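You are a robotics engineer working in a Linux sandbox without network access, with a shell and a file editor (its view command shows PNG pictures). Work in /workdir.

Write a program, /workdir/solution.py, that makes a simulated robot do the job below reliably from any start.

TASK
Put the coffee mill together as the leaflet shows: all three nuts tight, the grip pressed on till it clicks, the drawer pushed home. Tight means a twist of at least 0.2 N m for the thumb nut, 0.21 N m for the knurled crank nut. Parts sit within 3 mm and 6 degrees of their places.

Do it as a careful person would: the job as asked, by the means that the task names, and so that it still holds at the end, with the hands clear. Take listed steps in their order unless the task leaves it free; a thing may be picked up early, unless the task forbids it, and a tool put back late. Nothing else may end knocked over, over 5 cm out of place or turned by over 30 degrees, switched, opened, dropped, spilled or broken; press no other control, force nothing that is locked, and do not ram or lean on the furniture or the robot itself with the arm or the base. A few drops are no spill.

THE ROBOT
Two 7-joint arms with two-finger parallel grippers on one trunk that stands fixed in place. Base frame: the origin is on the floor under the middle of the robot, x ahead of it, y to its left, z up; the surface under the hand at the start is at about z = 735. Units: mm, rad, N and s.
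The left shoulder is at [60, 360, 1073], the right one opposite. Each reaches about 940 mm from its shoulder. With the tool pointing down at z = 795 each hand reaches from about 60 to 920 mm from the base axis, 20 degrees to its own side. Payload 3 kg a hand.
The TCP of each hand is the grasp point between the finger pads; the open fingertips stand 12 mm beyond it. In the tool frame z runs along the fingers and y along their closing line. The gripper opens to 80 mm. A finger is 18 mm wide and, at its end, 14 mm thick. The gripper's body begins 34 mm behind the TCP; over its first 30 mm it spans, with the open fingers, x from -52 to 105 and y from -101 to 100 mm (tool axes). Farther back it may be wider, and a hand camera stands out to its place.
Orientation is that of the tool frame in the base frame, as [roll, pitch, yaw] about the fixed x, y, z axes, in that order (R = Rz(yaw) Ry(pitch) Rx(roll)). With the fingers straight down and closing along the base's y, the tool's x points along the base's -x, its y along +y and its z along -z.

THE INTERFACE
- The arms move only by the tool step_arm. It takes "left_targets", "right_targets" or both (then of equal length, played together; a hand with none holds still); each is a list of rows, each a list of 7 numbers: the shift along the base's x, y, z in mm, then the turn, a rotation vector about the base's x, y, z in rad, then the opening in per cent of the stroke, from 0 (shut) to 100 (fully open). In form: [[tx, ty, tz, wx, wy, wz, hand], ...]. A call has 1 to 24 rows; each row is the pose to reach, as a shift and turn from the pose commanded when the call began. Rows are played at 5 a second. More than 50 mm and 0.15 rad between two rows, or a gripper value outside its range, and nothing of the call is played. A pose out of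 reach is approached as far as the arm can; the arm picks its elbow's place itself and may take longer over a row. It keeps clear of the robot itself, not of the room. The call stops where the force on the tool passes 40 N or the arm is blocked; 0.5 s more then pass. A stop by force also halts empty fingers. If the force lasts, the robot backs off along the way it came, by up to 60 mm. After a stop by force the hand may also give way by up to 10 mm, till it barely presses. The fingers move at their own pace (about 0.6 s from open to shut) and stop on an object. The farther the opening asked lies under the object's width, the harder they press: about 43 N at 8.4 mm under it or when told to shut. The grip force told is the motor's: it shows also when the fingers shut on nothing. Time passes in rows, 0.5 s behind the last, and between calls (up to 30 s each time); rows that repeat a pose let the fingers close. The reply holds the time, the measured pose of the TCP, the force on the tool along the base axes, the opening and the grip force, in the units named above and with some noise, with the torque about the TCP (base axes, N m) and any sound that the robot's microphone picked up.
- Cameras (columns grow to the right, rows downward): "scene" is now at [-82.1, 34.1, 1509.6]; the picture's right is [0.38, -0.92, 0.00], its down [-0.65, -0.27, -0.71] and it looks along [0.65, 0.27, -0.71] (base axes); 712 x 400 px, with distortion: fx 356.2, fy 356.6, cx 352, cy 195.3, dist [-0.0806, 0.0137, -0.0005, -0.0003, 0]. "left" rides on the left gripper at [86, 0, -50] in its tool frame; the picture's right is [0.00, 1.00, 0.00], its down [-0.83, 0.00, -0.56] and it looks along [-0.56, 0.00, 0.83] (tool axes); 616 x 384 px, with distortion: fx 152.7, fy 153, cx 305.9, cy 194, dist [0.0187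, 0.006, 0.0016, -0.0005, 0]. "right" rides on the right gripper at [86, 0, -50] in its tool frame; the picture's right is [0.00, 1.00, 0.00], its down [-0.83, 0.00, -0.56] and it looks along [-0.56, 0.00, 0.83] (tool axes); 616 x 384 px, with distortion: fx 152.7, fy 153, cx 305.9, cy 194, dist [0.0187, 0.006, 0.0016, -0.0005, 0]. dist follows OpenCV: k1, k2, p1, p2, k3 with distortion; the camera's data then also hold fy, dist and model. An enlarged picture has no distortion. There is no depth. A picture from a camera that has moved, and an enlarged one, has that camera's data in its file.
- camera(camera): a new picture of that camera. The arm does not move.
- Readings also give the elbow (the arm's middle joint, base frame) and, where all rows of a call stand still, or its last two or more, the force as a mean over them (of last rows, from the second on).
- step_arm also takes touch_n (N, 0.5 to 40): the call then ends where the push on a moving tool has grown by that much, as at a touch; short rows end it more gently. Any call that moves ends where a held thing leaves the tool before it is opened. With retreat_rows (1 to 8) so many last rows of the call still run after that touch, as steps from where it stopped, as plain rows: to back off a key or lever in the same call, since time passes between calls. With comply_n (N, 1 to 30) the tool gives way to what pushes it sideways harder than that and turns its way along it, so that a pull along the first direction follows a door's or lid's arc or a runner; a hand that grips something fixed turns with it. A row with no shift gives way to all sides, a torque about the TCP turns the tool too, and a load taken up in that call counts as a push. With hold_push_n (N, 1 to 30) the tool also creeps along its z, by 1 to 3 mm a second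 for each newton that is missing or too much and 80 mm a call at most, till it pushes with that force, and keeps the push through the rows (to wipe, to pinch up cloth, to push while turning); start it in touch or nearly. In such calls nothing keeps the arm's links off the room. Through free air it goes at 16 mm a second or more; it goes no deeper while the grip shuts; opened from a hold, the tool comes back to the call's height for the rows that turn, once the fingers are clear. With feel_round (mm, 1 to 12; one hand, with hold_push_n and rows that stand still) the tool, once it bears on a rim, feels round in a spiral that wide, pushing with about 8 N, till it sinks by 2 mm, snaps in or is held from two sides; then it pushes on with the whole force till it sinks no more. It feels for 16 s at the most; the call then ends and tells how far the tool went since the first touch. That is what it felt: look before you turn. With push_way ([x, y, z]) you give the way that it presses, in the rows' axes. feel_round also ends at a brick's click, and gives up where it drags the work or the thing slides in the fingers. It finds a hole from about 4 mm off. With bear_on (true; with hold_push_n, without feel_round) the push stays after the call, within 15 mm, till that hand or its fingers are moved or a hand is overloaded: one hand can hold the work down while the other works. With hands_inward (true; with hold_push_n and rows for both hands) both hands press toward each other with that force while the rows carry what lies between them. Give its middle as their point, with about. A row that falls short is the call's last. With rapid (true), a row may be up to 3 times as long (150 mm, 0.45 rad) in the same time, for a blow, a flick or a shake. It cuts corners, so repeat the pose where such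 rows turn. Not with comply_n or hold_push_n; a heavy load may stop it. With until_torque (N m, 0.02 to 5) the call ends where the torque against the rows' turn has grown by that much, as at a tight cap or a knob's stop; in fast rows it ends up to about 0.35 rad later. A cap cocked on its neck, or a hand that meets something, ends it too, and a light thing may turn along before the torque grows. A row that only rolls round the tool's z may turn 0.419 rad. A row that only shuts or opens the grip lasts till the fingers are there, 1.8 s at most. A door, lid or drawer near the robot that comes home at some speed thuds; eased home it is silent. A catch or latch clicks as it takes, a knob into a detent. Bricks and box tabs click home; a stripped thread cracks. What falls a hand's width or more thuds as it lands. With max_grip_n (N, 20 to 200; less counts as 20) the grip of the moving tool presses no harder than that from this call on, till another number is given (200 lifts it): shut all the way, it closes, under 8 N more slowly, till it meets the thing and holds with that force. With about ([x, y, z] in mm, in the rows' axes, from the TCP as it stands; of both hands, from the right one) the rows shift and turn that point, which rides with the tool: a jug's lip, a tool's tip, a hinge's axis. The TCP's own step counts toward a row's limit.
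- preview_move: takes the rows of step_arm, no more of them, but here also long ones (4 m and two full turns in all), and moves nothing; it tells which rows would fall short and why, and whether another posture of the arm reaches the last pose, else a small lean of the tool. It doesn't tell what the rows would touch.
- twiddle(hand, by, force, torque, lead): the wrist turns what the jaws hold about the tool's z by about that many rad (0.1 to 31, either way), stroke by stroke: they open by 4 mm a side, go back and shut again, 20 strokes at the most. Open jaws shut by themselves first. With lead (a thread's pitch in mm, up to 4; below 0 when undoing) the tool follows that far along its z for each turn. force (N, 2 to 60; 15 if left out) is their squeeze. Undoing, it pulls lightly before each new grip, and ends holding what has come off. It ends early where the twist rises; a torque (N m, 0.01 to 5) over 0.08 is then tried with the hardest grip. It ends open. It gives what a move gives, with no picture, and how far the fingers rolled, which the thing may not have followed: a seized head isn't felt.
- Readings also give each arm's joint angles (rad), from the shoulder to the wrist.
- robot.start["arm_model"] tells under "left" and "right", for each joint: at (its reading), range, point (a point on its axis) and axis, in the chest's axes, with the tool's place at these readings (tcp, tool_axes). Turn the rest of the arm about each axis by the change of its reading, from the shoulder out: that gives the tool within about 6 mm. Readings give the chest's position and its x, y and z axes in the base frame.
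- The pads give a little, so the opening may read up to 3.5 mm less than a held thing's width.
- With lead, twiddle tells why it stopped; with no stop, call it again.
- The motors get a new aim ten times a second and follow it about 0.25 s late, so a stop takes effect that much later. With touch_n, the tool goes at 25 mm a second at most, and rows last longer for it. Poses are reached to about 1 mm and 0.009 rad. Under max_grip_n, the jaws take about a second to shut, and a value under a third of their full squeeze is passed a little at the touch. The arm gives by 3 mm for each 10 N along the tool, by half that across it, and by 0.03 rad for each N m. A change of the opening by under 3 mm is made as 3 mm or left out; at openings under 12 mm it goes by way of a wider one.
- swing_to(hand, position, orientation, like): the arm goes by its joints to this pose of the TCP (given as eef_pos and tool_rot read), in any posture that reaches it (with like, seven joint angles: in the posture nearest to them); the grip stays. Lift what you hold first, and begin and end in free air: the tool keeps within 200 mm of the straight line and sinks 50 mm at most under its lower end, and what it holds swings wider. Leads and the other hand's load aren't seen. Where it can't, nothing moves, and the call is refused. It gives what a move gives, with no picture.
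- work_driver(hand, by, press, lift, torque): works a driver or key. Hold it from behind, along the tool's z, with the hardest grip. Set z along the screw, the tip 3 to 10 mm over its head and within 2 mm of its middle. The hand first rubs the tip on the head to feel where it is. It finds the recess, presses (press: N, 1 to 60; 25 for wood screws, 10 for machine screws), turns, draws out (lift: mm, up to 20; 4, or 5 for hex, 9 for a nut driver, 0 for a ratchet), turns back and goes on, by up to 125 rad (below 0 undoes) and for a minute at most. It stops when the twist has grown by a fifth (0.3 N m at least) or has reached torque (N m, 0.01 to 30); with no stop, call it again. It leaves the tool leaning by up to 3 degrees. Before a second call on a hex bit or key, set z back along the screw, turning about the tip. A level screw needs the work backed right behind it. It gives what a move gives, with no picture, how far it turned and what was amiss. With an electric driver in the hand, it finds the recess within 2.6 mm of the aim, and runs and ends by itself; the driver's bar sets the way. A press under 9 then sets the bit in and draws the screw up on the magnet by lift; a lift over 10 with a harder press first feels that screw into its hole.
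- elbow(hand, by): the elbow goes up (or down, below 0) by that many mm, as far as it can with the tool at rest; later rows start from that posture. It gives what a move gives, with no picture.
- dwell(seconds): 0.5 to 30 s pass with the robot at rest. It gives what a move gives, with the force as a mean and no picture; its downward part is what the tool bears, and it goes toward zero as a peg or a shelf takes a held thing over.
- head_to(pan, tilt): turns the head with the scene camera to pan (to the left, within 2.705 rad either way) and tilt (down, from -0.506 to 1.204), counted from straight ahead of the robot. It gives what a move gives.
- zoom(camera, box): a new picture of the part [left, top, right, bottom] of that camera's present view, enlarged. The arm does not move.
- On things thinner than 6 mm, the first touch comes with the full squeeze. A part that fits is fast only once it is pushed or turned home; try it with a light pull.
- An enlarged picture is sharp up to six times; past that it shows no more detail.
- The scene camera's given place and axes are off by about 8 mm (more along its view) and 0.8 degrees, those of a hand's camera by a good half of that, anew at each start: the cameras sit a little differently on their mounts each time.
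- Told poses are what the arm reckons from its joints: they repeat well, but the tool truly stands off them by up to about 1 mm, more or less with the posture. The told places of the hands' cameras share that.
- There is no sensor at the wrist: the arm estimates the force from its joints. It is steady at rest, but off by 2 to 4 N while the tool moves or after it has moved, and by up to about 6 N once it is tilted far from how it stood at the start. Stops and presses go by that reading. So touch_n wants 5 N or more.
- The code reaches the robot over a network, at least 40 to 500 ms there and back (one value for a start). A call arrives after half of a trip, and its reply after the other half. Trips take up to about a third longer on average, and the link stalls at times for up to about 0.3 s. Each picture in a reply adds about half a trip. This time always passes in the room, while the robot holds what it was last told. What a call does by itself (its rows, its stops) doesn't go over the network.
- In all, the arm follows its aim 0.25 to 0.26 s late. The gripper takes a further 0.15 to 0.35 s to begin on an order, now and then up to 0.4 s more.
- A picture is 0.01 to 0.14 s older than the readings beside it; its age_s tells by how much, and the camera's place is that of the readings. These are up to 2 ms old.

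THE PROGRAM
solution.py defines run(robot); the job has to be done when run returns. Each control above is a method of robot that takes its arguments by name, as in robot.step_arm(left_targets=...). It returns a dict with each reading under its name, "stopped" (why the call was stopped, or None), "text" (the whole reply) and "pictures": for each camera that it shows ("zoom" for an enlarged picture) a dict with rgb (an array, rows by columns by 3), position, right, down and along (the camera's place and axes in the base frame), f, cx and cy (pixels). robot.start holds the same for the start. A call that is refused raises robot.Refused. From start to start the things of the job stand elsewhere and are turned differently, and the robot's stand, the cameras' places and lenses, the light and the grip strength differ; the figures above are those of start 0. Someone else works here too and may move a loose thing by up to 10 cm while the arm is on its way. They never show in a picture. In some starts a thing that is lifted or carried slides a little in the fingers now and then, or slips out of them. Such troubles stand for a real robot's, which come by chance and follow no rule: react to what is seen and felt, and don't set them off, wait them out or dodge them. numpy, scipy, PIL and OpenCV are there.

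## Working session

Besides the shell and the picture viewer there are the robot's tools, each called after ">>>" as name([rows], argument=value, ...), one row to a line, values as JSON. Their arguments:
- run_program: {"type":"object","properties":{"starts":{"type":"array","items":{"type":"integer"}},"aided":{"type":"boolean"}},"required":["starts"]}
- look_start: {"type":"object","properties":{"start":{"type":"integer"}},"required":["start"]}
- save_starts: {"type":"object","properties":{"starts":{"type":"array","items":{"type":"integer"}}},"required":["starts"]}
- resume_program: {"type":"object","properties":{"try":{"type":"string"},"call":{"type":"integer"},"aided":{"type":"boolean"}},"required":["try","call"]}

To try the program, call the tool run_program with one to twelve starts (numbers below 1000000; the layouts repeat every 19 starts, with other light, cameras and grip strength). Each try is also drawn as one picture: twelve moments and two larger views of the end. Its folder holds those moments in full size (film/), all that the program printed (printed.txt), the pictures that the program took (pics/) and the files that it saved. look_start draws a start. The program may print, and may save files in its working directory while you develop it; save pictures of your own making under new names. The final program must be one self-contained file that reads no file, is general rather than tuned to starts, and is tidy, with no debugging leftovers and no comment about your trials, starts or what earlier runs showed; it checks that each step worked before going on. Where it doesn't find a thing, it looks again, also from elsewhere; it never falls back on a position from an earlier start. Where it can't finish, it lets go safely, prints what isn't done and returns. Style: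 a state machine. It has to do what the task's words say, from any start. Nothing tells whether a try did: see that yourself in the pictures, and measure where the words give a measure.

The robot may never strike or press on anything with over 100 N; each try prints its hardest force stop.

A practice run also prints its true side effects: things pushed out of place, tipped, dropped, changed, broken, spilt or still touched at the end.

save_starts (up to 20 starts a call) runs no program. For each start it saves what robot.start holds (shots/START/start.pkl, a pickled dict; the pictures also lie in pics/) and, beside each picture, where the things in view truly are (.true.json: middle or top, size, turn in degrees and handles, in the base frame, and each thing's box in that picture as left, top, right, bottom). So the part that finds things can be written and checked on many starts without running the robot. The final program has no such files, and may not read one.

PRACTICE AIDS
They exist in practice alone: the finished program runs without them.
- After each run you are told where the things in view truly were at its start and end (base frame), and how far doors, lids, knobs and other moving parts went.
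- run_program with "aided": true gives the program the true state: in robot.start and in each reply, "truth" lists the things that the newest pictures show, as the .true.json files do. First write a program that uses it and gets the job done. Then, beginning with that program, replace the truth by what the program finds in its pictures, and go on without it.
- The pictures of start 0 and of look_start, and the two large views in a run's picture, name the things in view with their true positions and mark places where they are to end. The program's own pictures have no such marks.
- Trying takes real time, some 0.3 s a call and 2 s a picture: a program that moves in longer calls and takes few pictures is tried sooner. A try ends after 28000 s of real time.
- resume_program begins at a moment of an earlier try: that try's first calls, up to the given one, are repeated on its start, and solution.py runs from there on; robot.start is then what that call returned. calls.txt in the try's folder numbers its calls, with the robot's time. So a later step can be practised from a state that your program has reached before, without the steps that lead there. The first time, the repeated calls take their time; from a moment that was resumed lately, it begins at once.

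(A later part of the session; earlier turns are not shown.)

>>> run_program(starts=[1,2,3,4,12,17], aided=true)

```text
start 1: the program ran to its end; ended at 697 s after 180 calls; force stops 1, the hardest at 107 N; side effects: cmill crank is still touched; picture: runs/022_start1/film.png
truly, at the start (base frame, mm): coffee mill case middle [788.0, 288.0, 808.0], turned -103.0 degrees; ring burr middle [669.0, 590.0, 748.0], turned -47.0 degrees; burr spindle middle [551.0, 479.0, 804.0], turned -87.0 degrees; brass mill hopper middle [588.0, 759.0, 757.0], turned -167.0 degrees; bearing bridge middle [473.0, 698.0, 740.0], turned 64.0 degrees; mill crank middle [544.0, 190.0, 748.0], turned 0.0 degrees; wooden mill drawer middle [561.0, 332.0, 754.0], turned -71.0 degrees; thumb nut middle [460.0, 69.0, 742.0], turned -16.0 degrees; thumb nut middle [469.0, -88.0, 742.0], turned 136.0 degrees; knurled crank nut middle [652.0, 36.0, 745.0], turned 165.0 degrees; crank grip middle [594.0, -65.0, 752.0], turned -109.0 degrees; table up button middle [395.0, -60.0, 692.0], slid to -0.0 (shut 0.0, open 2.0); table down button middle [395.0, -103.0, 692.0], slid to -0.0 (shut 0.0, open 2.0)
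truly, at the end (base frame, mm): coffee mill case middle [787.0, 286.0, 808.0], turned -104.0 degrees; ring burr middle [787.0, 285.0, 814.0], turned -105.0 degrees; burr spindle middle [787.0, 286.0, 852.0], turned -107.0 degrees; brass mill hopper middle [786.0, 285.0, 837.0], turned 145.0 degrees; bearing bridge middle [787.0, 286.0, 866.0], turned -104.0 degrees; mill crank middle [781.0, 247.0, 928.0], turned -106.0 degrees; wooden mill drawer middle [561.0, 332.0, 754.0], turned -71.0 degrees; thumb nut middle [801.0, 344.0, 878.0], turned 9.0 degrees; thumb nut middle [772.0, 227.0, 878.0], turned 142.0 degrees; knurled crank nut middle [652.0, 36.0, 745.0], turned 165.0 degrees; crank grip middle [594.0, -65.0, 752.0], turned -109.0 degrees; sit-stand table top middle [746.0, 345.0, 688.0], slid to -0.0 (shut 0.0, open 400.0); spindle block middle [551.0, 479.0, 742.0], turned -87.0 degrees; coffee mill leaflet middle [848.0, 680.0, 868.0], turned -81.0 degrees
truly, parts that move: table up button slides from 0 (shut) to 2 (open) mm: -0 at the start, -0 to -0 on the way, -0 at the end; table down button slides from 0 (shut) to 2 (open) mm: -0 at the start, -0 to -0 on the way, -0 at the end; sit-stand table top slides from 0 (shut) to 400 (open) mm: -0 at the start, -0 to -0 on the way, -0 at the end
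2.0, 0)] [([787.0, 286.0, 808.0], -104.0, 0)]
=== checkpoint 165 thumb2 done
>>> crank 2.8 left True grasp [ 0.   0.  14.5] yaw 0.00 tilt [0. 0.] t 678.3
   [167] fit crank [506.25 190.15 734.65] yaw -0.17 tilt [ 0.01 -0.06] share 0.77 | moved [-0.05  0.15  0.15] yaw -0.17 tilt [ 0.01 -0.06]
   [169] fit crank [505.18 189.94 735.04] yaw -0.23 tilt [ 0.   -0.21] share 0.86 | moved [-1.07 -0.22  0.39] yaw -0.06 tilt [-0.   -0.15]
   [169] fit crank [505.29 189.98 735.05] yaw -0.20 tilt [-0.03 -0.38] share 0.81 | moved [0.11 0.05 0.01] yaw 0.03 tilt [-0.03 -0.17]
   [172] fit crank [504.89 189.92 735.05] yaw -0.18 tilt [-0.07 -0.23] share 0.86 | moved [-0.4  -0.07 -0.  ] yaw 0.02 tilt [-0.05  0.15]
   [172] fit crank [504.92 189.9  735.01] yaw -0.18 tilt [-0.16 -0.22] share 0.86 | moved [ 0.03 -0.02 -0.03] yaw 0.00 tilt [-0.09  0.01]
   [174] fit crank [504.18 190.26 765.08] yaw -0.19 tilt [-0.09 -0.04] share 0.85 | moved [-0.21  0.06  0.17] yaw -0.01 tilt [0.07 0.07]
[174] picked t 689.5 [505.  190.5 779.3] yaw -0.32 tilt [ 0.09 -0.  ] F [-2.7 -1.1 -0.4] M [0.15, -0.35, 0.01] w 21.6 44.8
   [176] fit crank [789.   286.32 916.14] yaw -105.57 tilt [ 0.08 -1.42] share 0.89 | moved [-0.81  0.15  1.13] yaw 0.20 tilt [ 0.42 -1.31]
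   [177] fit x [787.71 286.09 734.9 ] yaw -105.50 tilt [-0.06  0.01] share 0.20 | moved [-0.05 -0.02 -0.  ] yaw 0.01 tilt [ 0. -0.]
   [177] fit x [787.74 286.08 734.9 ] yaw -105.51 tilt [-0.06  0.01] share 0.00 | moved [ 0.    0.01 -0.  ] yaw -0.01 tilt [-0. -0.]
   [177] fit x [775.72 289.02 734.9 ] yaw -98.75 tilt [-0.06  0.01] share 0.00 | moved [ 0. -0.  0.] yaw 0.00 tilt [0. 0.]
   [177] fit x [775.72 289.02 734.9 ] yaw -101.00 tilt [-0.06  0.01] share 0.00 | moved [ 0. -0.  0.] yaw 0.00 tilt [0. 0.]
   [178] fit spindle [787.78 286.07 772.11] yaw -105.71 tilt [-0.18  0.11] share 0.00 | moved [0. 0. 0.] yaw 0.00 tilt [-0.  0.]
   ! 179 step_arm ['stopped in row 2 (left hand): the force on the tool passed its limit at 107 N (the readings are from after the stop); the commanded pose is now the measured one']
TROUBLE the left arm did not arrive (stopped in row 2 (left hand): the force on the tool passed its limit at 107 N (the readings are from after the stop); the commanded pose is now the measured one)
[179]  t 697.1 [792.7 284.9 922.2] yaw -105.98 tilt [1.01 0.97] F [-2.2 -2.1  3.1] M [0.28, -0.05, 0.03] w 21.6 44.7
[179]  t 697.1 [ 379.8 -440.1 1100.1] yaw 0.03 tilt [0.03 0.  ] F [ 1.   1.2 -0.6] M [-0.56, 0.07, -0.01] w 80.1 0.0

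start 2: the program ran to its end; ended at 570 s after 170 calls; force stops 1, the hardest at 40 N; side effects: none; picture: runs/022_start2/film.png
truly, at the start (base frame, mm): coffee mill case middle [626.0, 311.0, 808.0], turned -163.0 degrees; ring burr middle [459.0, 700.0, 748.0], turned 71.0 degrees; burr spindle middle [654.0, 555.0, 804.0], turned -89.0 degrees; brass mill hopper middle [611.0, 743.0, 757.0], turned 163.0 degrees; bearing bridge middle [479.0, 548.0, 740.0], turned 78.0 degrees; mill crank middle [637.0, -55.0, 748.0], turned -12.0 degrees; wooden mill drawer middle [436.0, 376.0, 754.0], turned 177.0 degrees; thumb nut middle [584.0, 64.0, 742.0], turned 51.0 degrees; thumb nut middle [718.0, 156.0, 742.0], turned -121.0 degrees; knurled crank nut middle [396.0, 183.0, 745.0], turned 21.0 degrees; crank grip middle [458.0, 85.0, 752.0], turned -107.0 degrees; table up button middle [345.0, -10.0, 692.0], slid to -0.0 (shut 0.0, open 2.0); table down button middle [345.0, -53.0, 692.0], slid to -0.0 (shut 0.0, open 2.0); spindle block middle [654.0, 555.0, 742.0], turned -89.0 degrees
truly, at the end (base frame, mm): coffee mill case middle [618.0, 310.0, 808.0], turned -167.0 degrees; ring burr middle [618.0, 310.0, 814.0], turned 13.0 degrees; burr spindle middle [618.0, 311.0, 852.0], turned -78.0 degrees; brass mill hopper middle [618.0, 310.0, 837.0], turned 121.0 degrees; bearing bridge middle [618.0, 310.0, 866.0], turned -167.0 degrees; mill crank middle [646.0, 51.0, 749.0], turned 30.0 degrees; wooden mill drawer middle [436.0, 376.0, 754.0], turned 177.0 degrees; thumb nut middle [676.0, 324.0, 878.0], turned 94.0 degrees; thumb nut middle [560.0, 296.0, 878.0], turned 54.0 degrees; knurled crank nut middle [396.0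, 183.0, 745.0], turned 21.0 degrees; crank grip middle [458.0, 85.0, 752.0], turned -107.0 degrees; table up button middle [345.0, -10.0, 692.0], slid to -0.0 (shut 0.0, open 2.0); table down button middle [345.0, -53.0, 692.0], slid to -0.0 (shut 0.0, open 2.0); sit-stand table top middle [696.0, 395.0, 688.0], slid to -0.0 (shut 0.0, open 400.0)
truly, parts that move: table up button slides from 0 (shut) to 2 (open) mm: -0 at the start, -0 to -0 on the way, -0 at the end; table down button slides from 0 (shut) to 2 (open) mm: -0 at the start, -0 to -0 on the way, -0 at the end; sit-stand table top slides from 0 (shut) to 400 (open) mm: -0 at the start, -0 to -0 on the way, -0 at the end
24 tilt [-0.15 -0.1 ] share 0.24 | moved [-0.06 -0.53 -0.  ] yaw -0.00 tilt [ 0. -0.]
   [158] fit x [615.93 310.87 734.23] yaw -166.22 tilt [-0.15 -0.1 ] share 0.32 | moved [-0.77  0.53 -0.  ] yaw 0.01 tilt [-0. -0.]
   [158] fit x [608.41 308.55 734.23] yaw -163.95 tilt [-0.15 -0.09] share 0.11 | moved [-0.6   0.79 -0.  ] yaw -0.00 tilt [-0. -0.]
   [158] fit x [605.53 308.08 734.24] yaw -161.66 tilt [-0.15 -0.08] share 0.11 | moved [ 0.38 -0.53  0.  ] yaw -0.01 tilt [0. 0.]
   [159] fit thumb [566.87 299.03 845.72] yaw -133.33 tilt [-0.18 -0.  ] share 0.00 | moved [-0. -0.  0.] yaw 0.00 tilt [-0. -0.]
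   [159] fit thumb [566.85 298.93 855.42] yaw -133.32 tilt [-0.2   0.04] share 0.04 | moved [0.07 0.04 0.57] yaw 0.00 tilt [-0.03  0.04]
   [159] LOOK thumb2 [0.08 0.02 7.86] yaw 2.90 tilt [-0.03  0.04] 0.04 [([676.0, 324.0, 878.0], 94.0, 0), ([560.0, 296.0, 878.0], 54.0, 0)] [([618.0, 310.0, 808.0], -167.0, 0)]
=== checkpoint 159 thumb2 done
>>> crank 3.9 left True grasp [ 0.   0.  14.5] yaw 180.00 tilt [0. 0.] t 557.5
   [161] fit crank [598.92 -46.45 734.36] yaw -12.45 tilt [0.01 0.  ] share 0.77 | moved [-0.3   0.24 -0.14] yaw -0.45 tilt [0.01 0.  ]
   [163] fit crank [598.51 -46.07 734.07] yaw -12.62 tilt [0.01 0.02] share 0.83 | moved [-0.48  0.28 -0.29] yaw -0.17 tilt [0.   0.01]
   [163] fit crank [598.1  -46.1  733.73] yaw -12.55 tilt [0.02 0.04] share 0.76 | moved [-0.4  -0.12 -0.34] yaw 0.07 tilt [0.01 0.02]
   [166] fit crank [598.1  -45.48 733.73] yaw -13.19 tilt [-0.01  0.11] share 0.72 | moved [-0.13  0.61  0.  ] yaw -0.65 tilt [-0.02  0.08]
   [166] fit crank [598.59 -45.61 734.6 ] yaw -13.19 tilt [0.06 1.33] share 0.79 | moved [ 0.5  -0.02  0.87] yaw 0.01 tilt [0.07 1.21]
   [168] fit crank [600.   -46.01 766.2 ] yaw -12.83 tilt [-0.04 -1.16] share 0.84 | moved [ 2.   -0.15  1.25] yaw 0.41 tilt [-0.11 -2.6 ]
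[168] picked t 567.6 [597.7 -45.4 777.9] yaw 167.22 tilt [ 0.21 -0.34] F [-0.2  0.5 -2.5] M [0.13, -0.06, -0.13] w 21.3 41.0
   ! 169 step_arm ['heard: thud', 'stopped in row 10 (left hand): the held thing left the tool; the commanded pose is now the measured one']
TROUBLE the left arm did not arrive (stopped in row 10 (left hand): the held thing left the tool; the commanded pose is now the measured one)
[169]  t 570.3 [602.5  44.6 900.8] yaw -140.00 tilt [ 0.61 -0.69] F [-0.7  1.5 -0.5] M [0.14, -0.04, -0.02] w 0.0 29.9
[169]  t 570.3 [ 379.4 -439.8 1100.3] yaw 0.03 tilt [0.03 0.  ] F [ 0.1 -0.9 -0.6] M [0.07, 0.05, -0.04] w 80.1 0.1

start 3: the program ran to its end; ended at 9 s after 14 calls; force stops 0; side effects: none; picture: runs/022_start3/film.png
truly, at the start (base frame, mm): coffee mill case middle [768.0, 334.0, 808.0], turned -124.0 degrees; ring burr middle [488.0, 385.0, 748.0], turned -129.0 degrees; burr spindle middle [577.0, 527.0, 804.0], turned -79.0 degrees; brass mill hopper middle [558.0, 753.0, 757.0], turned -146.0 degrees; bearing bridge middle [690.0, 681.0, 740.0], turned -56.0 degrees; mill crank middle [580.0, 101.0, 748.0], turned -61.0 degrees; wooden mill drawer middle [720.0, 148.0, 754.0], turned 125.0 degrees; thumb nut middle [546.0, 261.0, 742.0], turned 162.0 degrees; thumb nut middle [751.0, -8.0, 742.0], turned -94.0 degrees; knurled crank nut middle [493.0, 245.0, 745.0], turned 175.0 degrees; crank grip middle [463.0, 44.0, 752.0], turned -156.0 degrees; spindle block middle [577.0, 527.0, 742.0], turned -79.0 degrees; table up button middle [345.0, -10.0, 692.0], slid to -0.0 (shut 0.0, open 2.0); table down button middle [345.0, -53.0, 692.0], slid to -0.0 (shut 0.0, open 2.0)
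truly, at the end (base frame, mm): coffee mill case middle [768.0, 334.0, 808.0], turned -124.0 degrees; ring burr middle [421.0, 454.0, 748.0], turned -131.0 degrees; burr spindle middle [577.0, 527.0, 804.0], turned -79.0 degrees; brass mill hopper middle [558.0, 753.0, 757.0], turned -146.0 degrees; bearing bridge middle [690.0, 681.0, 740.0], turned -56.0 degrees; mill crank middle [580.0, 101.0, 748.0], turned -61.0 degrees; wooden mill drawer middle [720.0, 148.0, 754.0], turned 125.0 degrees; thumb nut middle [546.0, 261.0, 742.0], turned 162.0 degrees; thumb nut middle [751.0, -8.0, 742.0], turned -94.0 degrees; knurled crank nut middle [493.0, 245.0, 745.0], turned 175.0 degrees; crank grip middle [463.0, 44.0, 752.0], turned -156.0 degrees; spindle block middle [577.0, 527.0, 742.0], turned -79.0 degrees; sit-stand table top middle [696.0, 395.0, 688.0], slid to -0.0 (shut 0.0, open 400.0); table up button middle [345.0, -10.0, 692.0], slid to -0.0 (shut 0.0, open 2.0)
truly, parts that move: table up button slides from 0 (shut) to 2 (open) mm: -0 at the start, -0 to -0 on the way, -0 at the end; table down button slides from 0 (shut) to 2 (open) mm: -0 at the start, -0 to -0 on the way, -0 at the end; sit-stand table top slides from 0 (shut) to 400 (open) mm: -0 at the start, -0 to -0 on the way, -0 at the end
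cal True
cal True
>>> ring 4.4 left True grasp [ 0.  0. 21.] yaw 135.00 tilt [0. 0.] t 0.0
   [11] fit ring [488.61 385.13 735.19] yaw -128.45 tilt [0.02 0.04] share 0.82 | moved [ 0.14 -0.38  0.69] yaw 0.55 tilt [0.02 0.04]
   [13] fit ring [490.53 386.08 735.16] yaw -128.98 tilt [0.02 0.04] share 0.00 | moved [-1.32  0.13 -0.03] yaw -0.53 tilt [0. 0.]
TROUBLE the ring is not in its place
[13]  t 8.6 [488.6 385.7 780.3] yaw 6.51 tilt [-0.32 -0.17] F [-1.  -0.2  0.6] M [-0.1, -0.37, 0.2] w 57.1 0.1
[13]  t 8.6 [ 379.5 -440.1 1099.3] yaw 0.02 tilt [-0.02  0.  ] F [ 1.  -0.6  0.1] M [0.09, 0.06, 0.04] w 79.9 0.1

start 4: the program ran to its end; ended at 559 s after 176 calls; force stops 0; side effects: none; picture: runs/022_start4/film.png
truly, at the start (base frame, mm): coffee mill case middle [671.0, 388.0, 808.0], turned 26.0 degrees; ring burr middle [537.0, 253.0, 748.0], turned 6.0 degrees; burr spindle middle [631.0, 594.0, 804.0], turned -106.0 degrees; brass mill hopper middle [493.0, 560.0, 757.0], turned -102.0 degrees; bearing bridge middle [558.0, 744.0, 740.0], turned 34.0 degrees; mill crank middle [709.0, 45.0, 748.0], turned 163.0 degrees; wooden mill drawer middle [789.0, 208.0, 754.0], turned -87.0 degrees; thumb nut middle [495.0, 426.0, 742.0], turned 124.0 degrees; thumb nut middle [495.0, -91.0, 742.0], turned -87.0 degrees; knurled crank nut middle [550.0, 149.0, 745.0], turned -94.0 degrees; crank grip middle [451.0, 302.0, 752.0], turned -98.0 degrees; table up button middle [395.0, -60.0, 692.0], slid to -0.0 (shut 0.0, open 2.0); table down button middle [395.0, -103.0, 692.0], slid to -0.0 (shut 0.0, open 2.0)
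truly, at the end (base frame, mm): coffee mill case middle [670.0, 388.0, 808.0], turned 26.0 degrees; ring burr middle [670.0, 388.0, 814.0], turned -154.0 degrees; burr spindle middle [671.0, 388.0, 852.0], turned -155.0 degrees; brass mill hopper middle [670.0, 388.0, 837.0], turned -65.0 degrees; bearing bridge middle [670.0, 389.0, 866.0], turned 26.0 degrees; mill crank middle [708.0, 406.0, 902.0], turned 25.0 degrees; wooden mill drawer middle [789.0, 208.0, 754.0], turned -87.0 degrees; thumb nut middle [616.0, 362.0, 878.0], turned 136.0 degrees; thumb nut middle [724.0, 414.0, 878.0], turned -25.0 degrees; knurled crank nut middle [550.0, 149.0, 745.0], turned -94.0 degrees; crank grip middle [451.0, 302.0, 752.0], turned -98.0 degrees; table up button middle [395.0, -60.0, 692.0], slid to -0.0 (shut 0.0, open 2.0); sit-stand table top middle [746.0, 345.0, 688.0], slid to -0.0 (shut 0.0, open 400.0); table down button middle [395.0, -103.0, 692.0], slid to -0.0 (shut 0.0, open 2.0)
truly, parts that move: table up button slides from 0 (shut) to 2 (open) mm: -0 at the start, -0 to -0 on the way, -0 at the end; table down button slides from 0 (shut) to 2 (open) mm: -0 at the start, -0 to -0 on the way, -0 at the end; sit-stand table top slides from 0 (shut) to 400 (open) mm: -0 at the start, -0 to -0 on the way, -0 at the end
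   [165] down [ 0.68  0.6  26.28] yaw -0.41 tilt [-0.12 -0.23]
   ! 166 step_arm ['the left tool went since the first touch: [1.1, 1.0, -13.0]', 'stopped in row 4 (left hand): it sank and bears again, or is held from two sides; the commanded pose is now the measured one']
   [166] felt [ 1.54  1.19 13.16] yaw -0.42 tilt [-0.06 -0.23]
   ! 167 step_arm ["stopped in row 4 (left hand): TOUCH"]
   [167] down [ 2.31  0.7  12.46] yaw -0.42 tilt [-0.06 -0.23]
   ! 168 step_arm ['the left tool went since the first touch: [2.0, 1.1, -0.1]', 'stopped in row 4 (left hand): it sank and bears again, or is held from two sides; the commanded pose is now the measured one']
   [168] felt [3.98 1.34 2.45] yaw -0.42 tilt [-0.06 -0.23]
   [169] fit crank [672.92 390.71 892.65] yaw 25.02 tilt [-0.27  2.63] share 0.83 | moved [-0.11  0.08  0.25] yaw -0.00 tilt [-0.1   0.23]
   [169] seen [3.98 1.34 2.45] yaw -0.42 tilt [-0.06 -0.23]
[169] lowered t 548.2 [671.2 390.  904.4] yaw -155.06 tilt [ 0.43 -4.58] F [-0.3  0.3  0.7] M [-0.07, 0.1, 0.04] w 21.6 33.9
   [172] fit x [671.07 389.02 734.09] yaw 25.88 tilt [0.07 0.09] share 0.58 | moved [ 0.57  0.01 -0.01] yaw -0.36 tilt [-0.  0.]
   [172] fit x [672.28 389.77 734.09] yaw 26.00 tilt [0.07 0.09] share 0.47 | moved [ 1.45  0.15 -0.  ] yaw 0.12 tilt [-0.  0.]
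   [172] fit x [673.48 390.35 734.1 ] yaw 26.02 tilt [0.07 0.09] share 0.51 | moved [-0.04  0.13 -0.  ] yaw -0.22 tilt [-0. -0.]
   [172] fit x [672.11 390.65 734.1 ] yaw 32.14 tilt [0.08 0.08] share 0.51 | moved [ 0.25  0.31 -0.  ] yaw -0.98 tilt [0. 0.]
   [173] fit crank [672.71 390.54 891.71] yaw 25.35 tilt [-0.4  -1.24] share 0.52 | moved [-0.23  0.25 -0.65] yaw 0.04 tilt [-0.48 -1.28]
   [173] fit crank [672.66 390.68 891.79] yaw 25.09 tilt [-0.43 -1.13] share 0.49 | moved [-0.21  0.4   0.45] yaw -0.22 tilt [-0.51 -1.16]
   [173] LOOK crank [-0.2   0.28 -0.65] yaw -6.27 tilt [-0.48 -1.28] 0.52 [([708.0, 406.0, 902.0], 25.0, 4)] [([670.0, 388.0, 808.0], 26.0, 0)]
=== checkpoint 173 crank done
>>> knurled 1.5 left True grasp [ 0.  0. 16.] yaw 30.00 tilt [0. 0.] t 551.5
   [175] fit knurled [550.27 147.97 734.67] yaw -94.11 tilt [ 0. -0.] share 0.44 | moved [ 0.08 -0.72  0.17] yaw -0.11 tilt [ 0. -0.]
TROUBLE the knurled is not in its place
[175]  t 557.9 [549.4 147.7 834.5] yaw -63.98 tilt [-0.03 -0.11] F [-0.5  0.8  0.9] M [-0.06, 0.04, 0.01] w 44.7 0.0
[175]  t 557.9 [ 379.7 -439.8 1100.2] yaw 0.09 tilt [-0.03  0.11] F [-1.  -0.1  2.6] M [0.08, -0.04, 0.02] w 80.1 0.1

start 12: the program ran to its end; ended at 195 s after 111 calls; force stops 0; side effects: cmill bridge is still touched; picture: runs/022_start12/film.png
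truly, at the start (base frame, mm): coffee mill case middle [642.0, 372.0, 808.0], turned -39.0 degrees; ring burr middle [466.0, 427.0, 748.0], turned 26.0 degrees; burr spindle middle [565.0, 532.0, 804.0], turned -90.0 degrees; brass mill hopper middle [683.0, 698.0, 757.0], turned 73.0 degrees; bearing bridge middle [493.0, 704.0, 740.0], turned 134.0 degrees; mill crank middle [503.0, 116.0, 748.0], turned 149.0 degrees; wooden mill drawer middle [721.0, 132.0, 754.0], turned 106.0 degrees; thumb nut middle [500.0, 9.0, 742.0], turned 15.0 degrees; thumb nut middle [483.0, -81.0, 742.0], turned 148.0 degrees; knurled crank nut middle [565.0, 207.0, 745.0], turned -123.0 degrees; crank grip middle [593.0, 86.0, 752.0], turned -61.0 degrees; spindle block middle [565.0, 532.0, 742.0], turned -90.0 degrees; table up button middle [395.0, -60.0, 692.0], slid to -0.0 (shut 0.0, open 2.0); table down button middle [395.0, -103.0, 692.0], slid to -0.0 (shut 0.0, open 2.0)
truly, at the end (base frame, mm): coffee mill case middle [642.0, 372.0, 808.0], turned -39.0 degrees; ring burr middle [642.0, 372.0, 814.0], turned -39.0 degrees; burr spindle middle [642.0, 372.0, 852.0], turned -129.0 degrees; brass mill hopper middle [642.0, 372.0, 837.0], turned 168.0 degrees; bearing bridge middle [644.0, 372.0, 901.0], turned 141.0 degrees; mill crank middle [503.0, 116.0, 748.0], turned 149.0 degrees; wooden mill drawer middle [721.0, 132.0, 754.0], turned 106.0 degrees; thumb nut middle [500.0, 9.0, 742.0], turned 15.0 degrees; thumb nut middle [483.0, -81.0, 742.0], turned 148.0 degrees; knurled crank nut middle [565.0, 207.0, 745.0], turned -123.0 degrees; crank grip middle [593.0, 86.0, 752.0], turned -61.0 degrees; sit-stand table top middle [746.0, 345.0, 688.0], slid to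 -0.0 (shut 0.0, open 400.0); spindle block middle [565.0, 532.0, 742.0], turned -90.0 degrees; coffee mill leaflet middle [903.0, 535.0, 868.0], turned -97.0 degrees
truly, parts that move: table up button slides from 0 (shut) to 2 (open) mm: -0 at the start, -0 to -0 on the way, -0 at the end; table down button slides from 0 (shut) to 2 (open) mm: -0 at the start, -0 to -0 on the way, -0 at the end; sit-stand table top slides from 0 (shut) to 400 (open) mm: -0 at the start, -0 to -0 on the way, -0 at the end
 tilt [-0.09 -1.64]
   [89] fit bridge [644.45 372.3  899.71] yaw 140.04 tilt [ 0.06 -1.02] share 0.97 | moved [-0.02 -0.03 -0.04] yaw -0.01 tilt [-0.08 -0.01]
   [90] fit x [641.77 371.68 734.58] yaw -39.19 tilt [-0.12  0.02] share 0.95 | moved [-0.34  0.24 -0.09] yaw -0.05 tilt [ 0.01 -0.  ]
   ! 92 step_arm ["stopped in row 8 (left hand): TOUCH"]
   [92] down [-0.42 -0.11 29.86] yaw 0.08 tilt [-0.09 -0.43]
   ! 93 step_arm ['the left tool went since the first touch: [1.9, 0.7, 0.2]']
   [93] felt [-1.52 -2.78 30.34] yaw -1.13 tilt [ 0.2  -0.55]
   [94] fit bridge [645.44 372.54 891.65] yaw 139.82 tilt [ 0.37 -0.14] share 0.94 | moved [ 0.03 -0.06  0.16] yaw -0.04 tilt [-0.06 -0.16]
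   [94] seen [-1.52 -2.78 30.34] yaw -1.13 tilt [ 0.2  -0.55]
   [96] fit bridge [644.55 371.88 896.63] yaw 140.80 tilt [-0.01  0.06] share 0.96 | moved [ 0.01 -0.05  0.15] yaw -0.05 tilt [-0.04 -0.14]
   [97] fit x [641.5  371.42 734.54] yaw -39.14 tilt [-0.12  0.02] share 0.96 | moved [-0.05 -0.37 -0.04] yaw 0.05 tilt [-0.  0.]
   ! 99 step_arm ["stopped in row 9 (left hand): TOUCH"]
   [99] down [-0.05 -1.22 29.81] yaw -0.21 tilt [0.03 0.03]
   ! 100 step_arm ['the left tool went since the first touch: [1.5, 0.6, 0.1]']
   [100] felt [-0.81 -2.89 30.01] yaw -1.07 tilt [0.14 0.03]
   [101] fit bridge [644.72 372.83 891.37] yaw 139.89 tilt [0.3  0.15] share 0.98 | moved [ 0.04 -0.08  0.25] yaw -0.09 tilt [-0.07 -0.44]
   [101] seen [-0.81 -2.89 30.01] yaw -1.07 tilt [0.14 0.03]
   [104] fit bridge [645.08 373.19 900.15] yaw 139.94 tilt [0.36 0.15] share 0.98 | moved [ 0.03 -0.07  0.23] yaw -0.09 tilt [-0.07 -0.44]
   [105] fit x [641.76 371.44 734.66] yaw -39.09 tilt [-0.12  0.02] share 0.93 | moved [0.19 0.18 0.12] yaw 0.05 tilt [-0. -0.]
   ! 107 step_arm ["stopped in row 8 (left hand): TOUCH"]
   [107] down [ 0.24  0.09 29.58] yaw -0.09 tilt [0.2  0.03]
   ! 108 step_arm ['the left tool went since the first touch: [1.5, 0.8, -0.1]']
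   [108] felt [-0.24 -2.55 29.85] yaw -0.93 tilt [-0.2  -0.38]
   [109] fit bridge [644.29 373.01 891.49] yaw 140.06 tilt [-0.06 -0.41] share 0.97 | moved [ 0.09 -0.1   0.42] yaw -0.11 tilt [-0.09 -0.6 ]
   [109] seen [-0.24 -2.55 29.85] yaw -0.93 tilt [-0.2  -0.38]
TROUBLE the bridge does not go onto its seat
[110]  t 194.8 [672.6 349.2 909.8] yaw -38.89 tilt [-0.61 -2.01] F [-0.2  0.5  0. ] M [0.06, -0.08, -0.08] w 21.3 40.2
[110]  t 194.8 [ 379.8 -440.  1100.3] yaw -0.09 tilt [ 0.02 -0.  ] F [-0.4 -0.1  1.3] M [0.12, 0.09, 0.09] w 80.1 0.1

start 17: the program crashed; ended at 692 s after 161 calls; force stops 0; side effects: none; picture: runs/022_start17/film.png
truly, at the start (base frame, mm): coffee mill case middle [666.0, -118.0, 808.0], turned -16.0 degrees; ring burr middle [514.0, -172.0, 748.0], turned -110.0 degrees; burr spindle middle [715.0, -340.0, 804.0], turned -55.0 degrees; brass mill hopper middle [570.0, -474.0, 757.0], turned -72.0 degrees; bearing bridge middle [538.0, 18.0, 740.0], turned -179.0 degrees; mill crank middle [742.0, -488.0, 748.0], turned -94.0 degrees; wooden mill drawer middle [820.0, -593.0, 754.0], turned 174.0 degrees; thumb nut middle [611.0, -782.0, 742.0], turned -98.0 degrees; thumb nut middle [613.0, -385.0, 742.0], turned -44.0 degrees; knurled crank nut middle [491.0, -612.0, 745.0], turned 81.0 degrees; crank grip middle [565.0, -648.0, 752.0], turned -158.0 degrees
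truly, at the end (base frame, mm): coffee mill case middle [665.0, -119.0, 808.0], turned -16.0 degrees; ring burr middle [665.0, -120.0, 814.0], turned -15.0 degrees; burr spindle middle [664.0, -119.0, 852.0], turned -16.0 degrees; brass mill hopper middle [665.0, -120.0, 837.0], turned 25.0 degrees; bearing bridge middle [664.0, -119.0, 866.0], turned -15.0 degrees; mill crank middle [742.0, -488.0, 748.0], turned -94.0 degrees; wooden mill drawer middle [820.0, -593.0, 754.0], turned 174.0 degrees; thumb nut middle [607.0, -103.0, 878.0], turned -12.0 degrees; thumb nut middle [723.0, -135.0, 878.0], turned -61.0 degrees; knurled crank nut middle [491.0, -612.0, 745.0], turned 81.0 degrees; crank grip middle [565.0, -648.0, 752.0], turned -158.0 degrees; spindle block middle [715.0, -340.0, 742.0], turned -55.0 degrees; coffee mill leaflet middle [954.0, -279.0, 868.0], turned -94.0 degrees; sit-stand table top middle [746.0, -455.0, 688.0], slid to -0.0 (shut 0.0, open 400.0)
truly, parts that move: sit-stand table top slides from 0 (shut) to 400 (open) mm: -0 at the start, -0 to -0 on the way, -0 at the end; table up button slides from 0 (shut) to 2 (open) mm: -0 at the start, -0 to -0 on the way, -0 at the end; table down button slides from 0 (shut) to 2 (open) mm: -0 at the start, -0 to -0 on the way, -0 at the end
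tilt [ 0.01 -0.07] share 0.00 | moved [0. 0. 0.] yaw 0.00 tilt [-0. -0.]
   [157] fit x [ 656.15 -119.27  734.29] yaw -19.58 tilt [ 0.02 -0.07] share 0.00 | moved [0. 0. 0.] yaw 0.00 tilt [0. 0.]
   [157] fit x [ 656.15 -119.27  734.29] yaw -17.29 tilt [ 0.01 -0.07] share 0.00 | moved [0. 0. 0.] yaw -0.00 tilt [ 0. -0.]
   [158] fit thumb [ 728.48 -139.57  894.46] yaw -59.80 tilt [-0.25  0.88] share 0.10 | moved [0.13 0.25 0.38] yaw 0.01 tilt [-0.3   0.92]
   [158] fit thumb [ 728.11 -139.74  885.14] yaw -59.80 tilt [ 0.41 -0.07] share 0.16 | moved [ 0.1  -0.2   0.01] yaw 0.02 tilt [ 0.35 -0.02]
   [158] LOOK thumb2 [  0.09  -0.21 -10.45] yaw 0.20 tilt [ 0.35 -0.02] 0.16 [([607.0, -103.0, 878.0], -12.0, 0), ([723.0, -135.0, 878.0], -61.0, 0)] [([665.0, -119.0, 808.0], -16.0, 0)]
   crank [([742.0, -488.0, 748.0], -94.0, 0)] [([664.0, -119.0, 852.0], -16.0, 0)]
   [160] fit x [ 663.74 -122.98  734.29] yaw -15.02 tilt [ 0.01 -0.07] share 0.20 | moved [ 0.3  -0.72  0.  ] yaw -0.02 tilt [0. 0.]
   [160] fit x [ 663.74 -122.98  734.29] yaw -15.02 tilt [ 0.01 -0.07] share 0.00 | moved [0. 0. 0.] yaw 0.00 tilt [0. 0.]
   [160] fit x [ 674.15 -134.27  734.29] yaw -21.87 tilt [ 0.02 -0.07] share 0.00 | moved [0. 0. 0.] yaw 0.00 tilt [-0. -0.]
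   [160] fit x [ 662.15 -110.27  734.29] yaw -17.29 tilt [ 0.01 -0.07] share 0.00 | moved [0. 0. 0.] yaw 0.00 tilt [-0.  0.]
   [161] fit thumb [ 764.48 -149.86 1025.6 ] yaw -59.82 tilt [ 0.06 -0.04] share 0.00 | moved [0. 0. 0.] yaw 0.00 tilt [0. 0.]
   [161] fit thumb [ 764.47 -149.86 1015.6 ] yaw -59.82 tilt [ 0.06 -0.04] share 0.00 | moved [0. 0. 0.] yaw 0.00 tilt [0. 0.]
   [161] LOOK thumb2 [0. 0. 0.] yaw 0.20 tilt [-0.  0.] 0.00 [([607.0, -103.0, 878.0], -12.0, 0), ([723.0, -135.0, 878.0], -61.0, 0)] [([665.0, -119.0, 808.0], -16.0, 0)]
=== checkpoint 161 thumb2 done
Traceback (most recent call last):
  File "solution.py", line 1253, in run
    for name in STEPS: step(j,name)
                       ~~~~^^^^^^^^
  File "solution.py", line 1213, in step
    p=j.make_plan(th); a=p.arm; print('>>>',name,f'{p.cost:.1f}',a.side,p.direct,'grasp',desc(p.grasp.T@DOWN),'t',j.reading['t'])
                                                                 ^^^^^^
AttributeError: 'NoneType' object has no attribute 'side'
```

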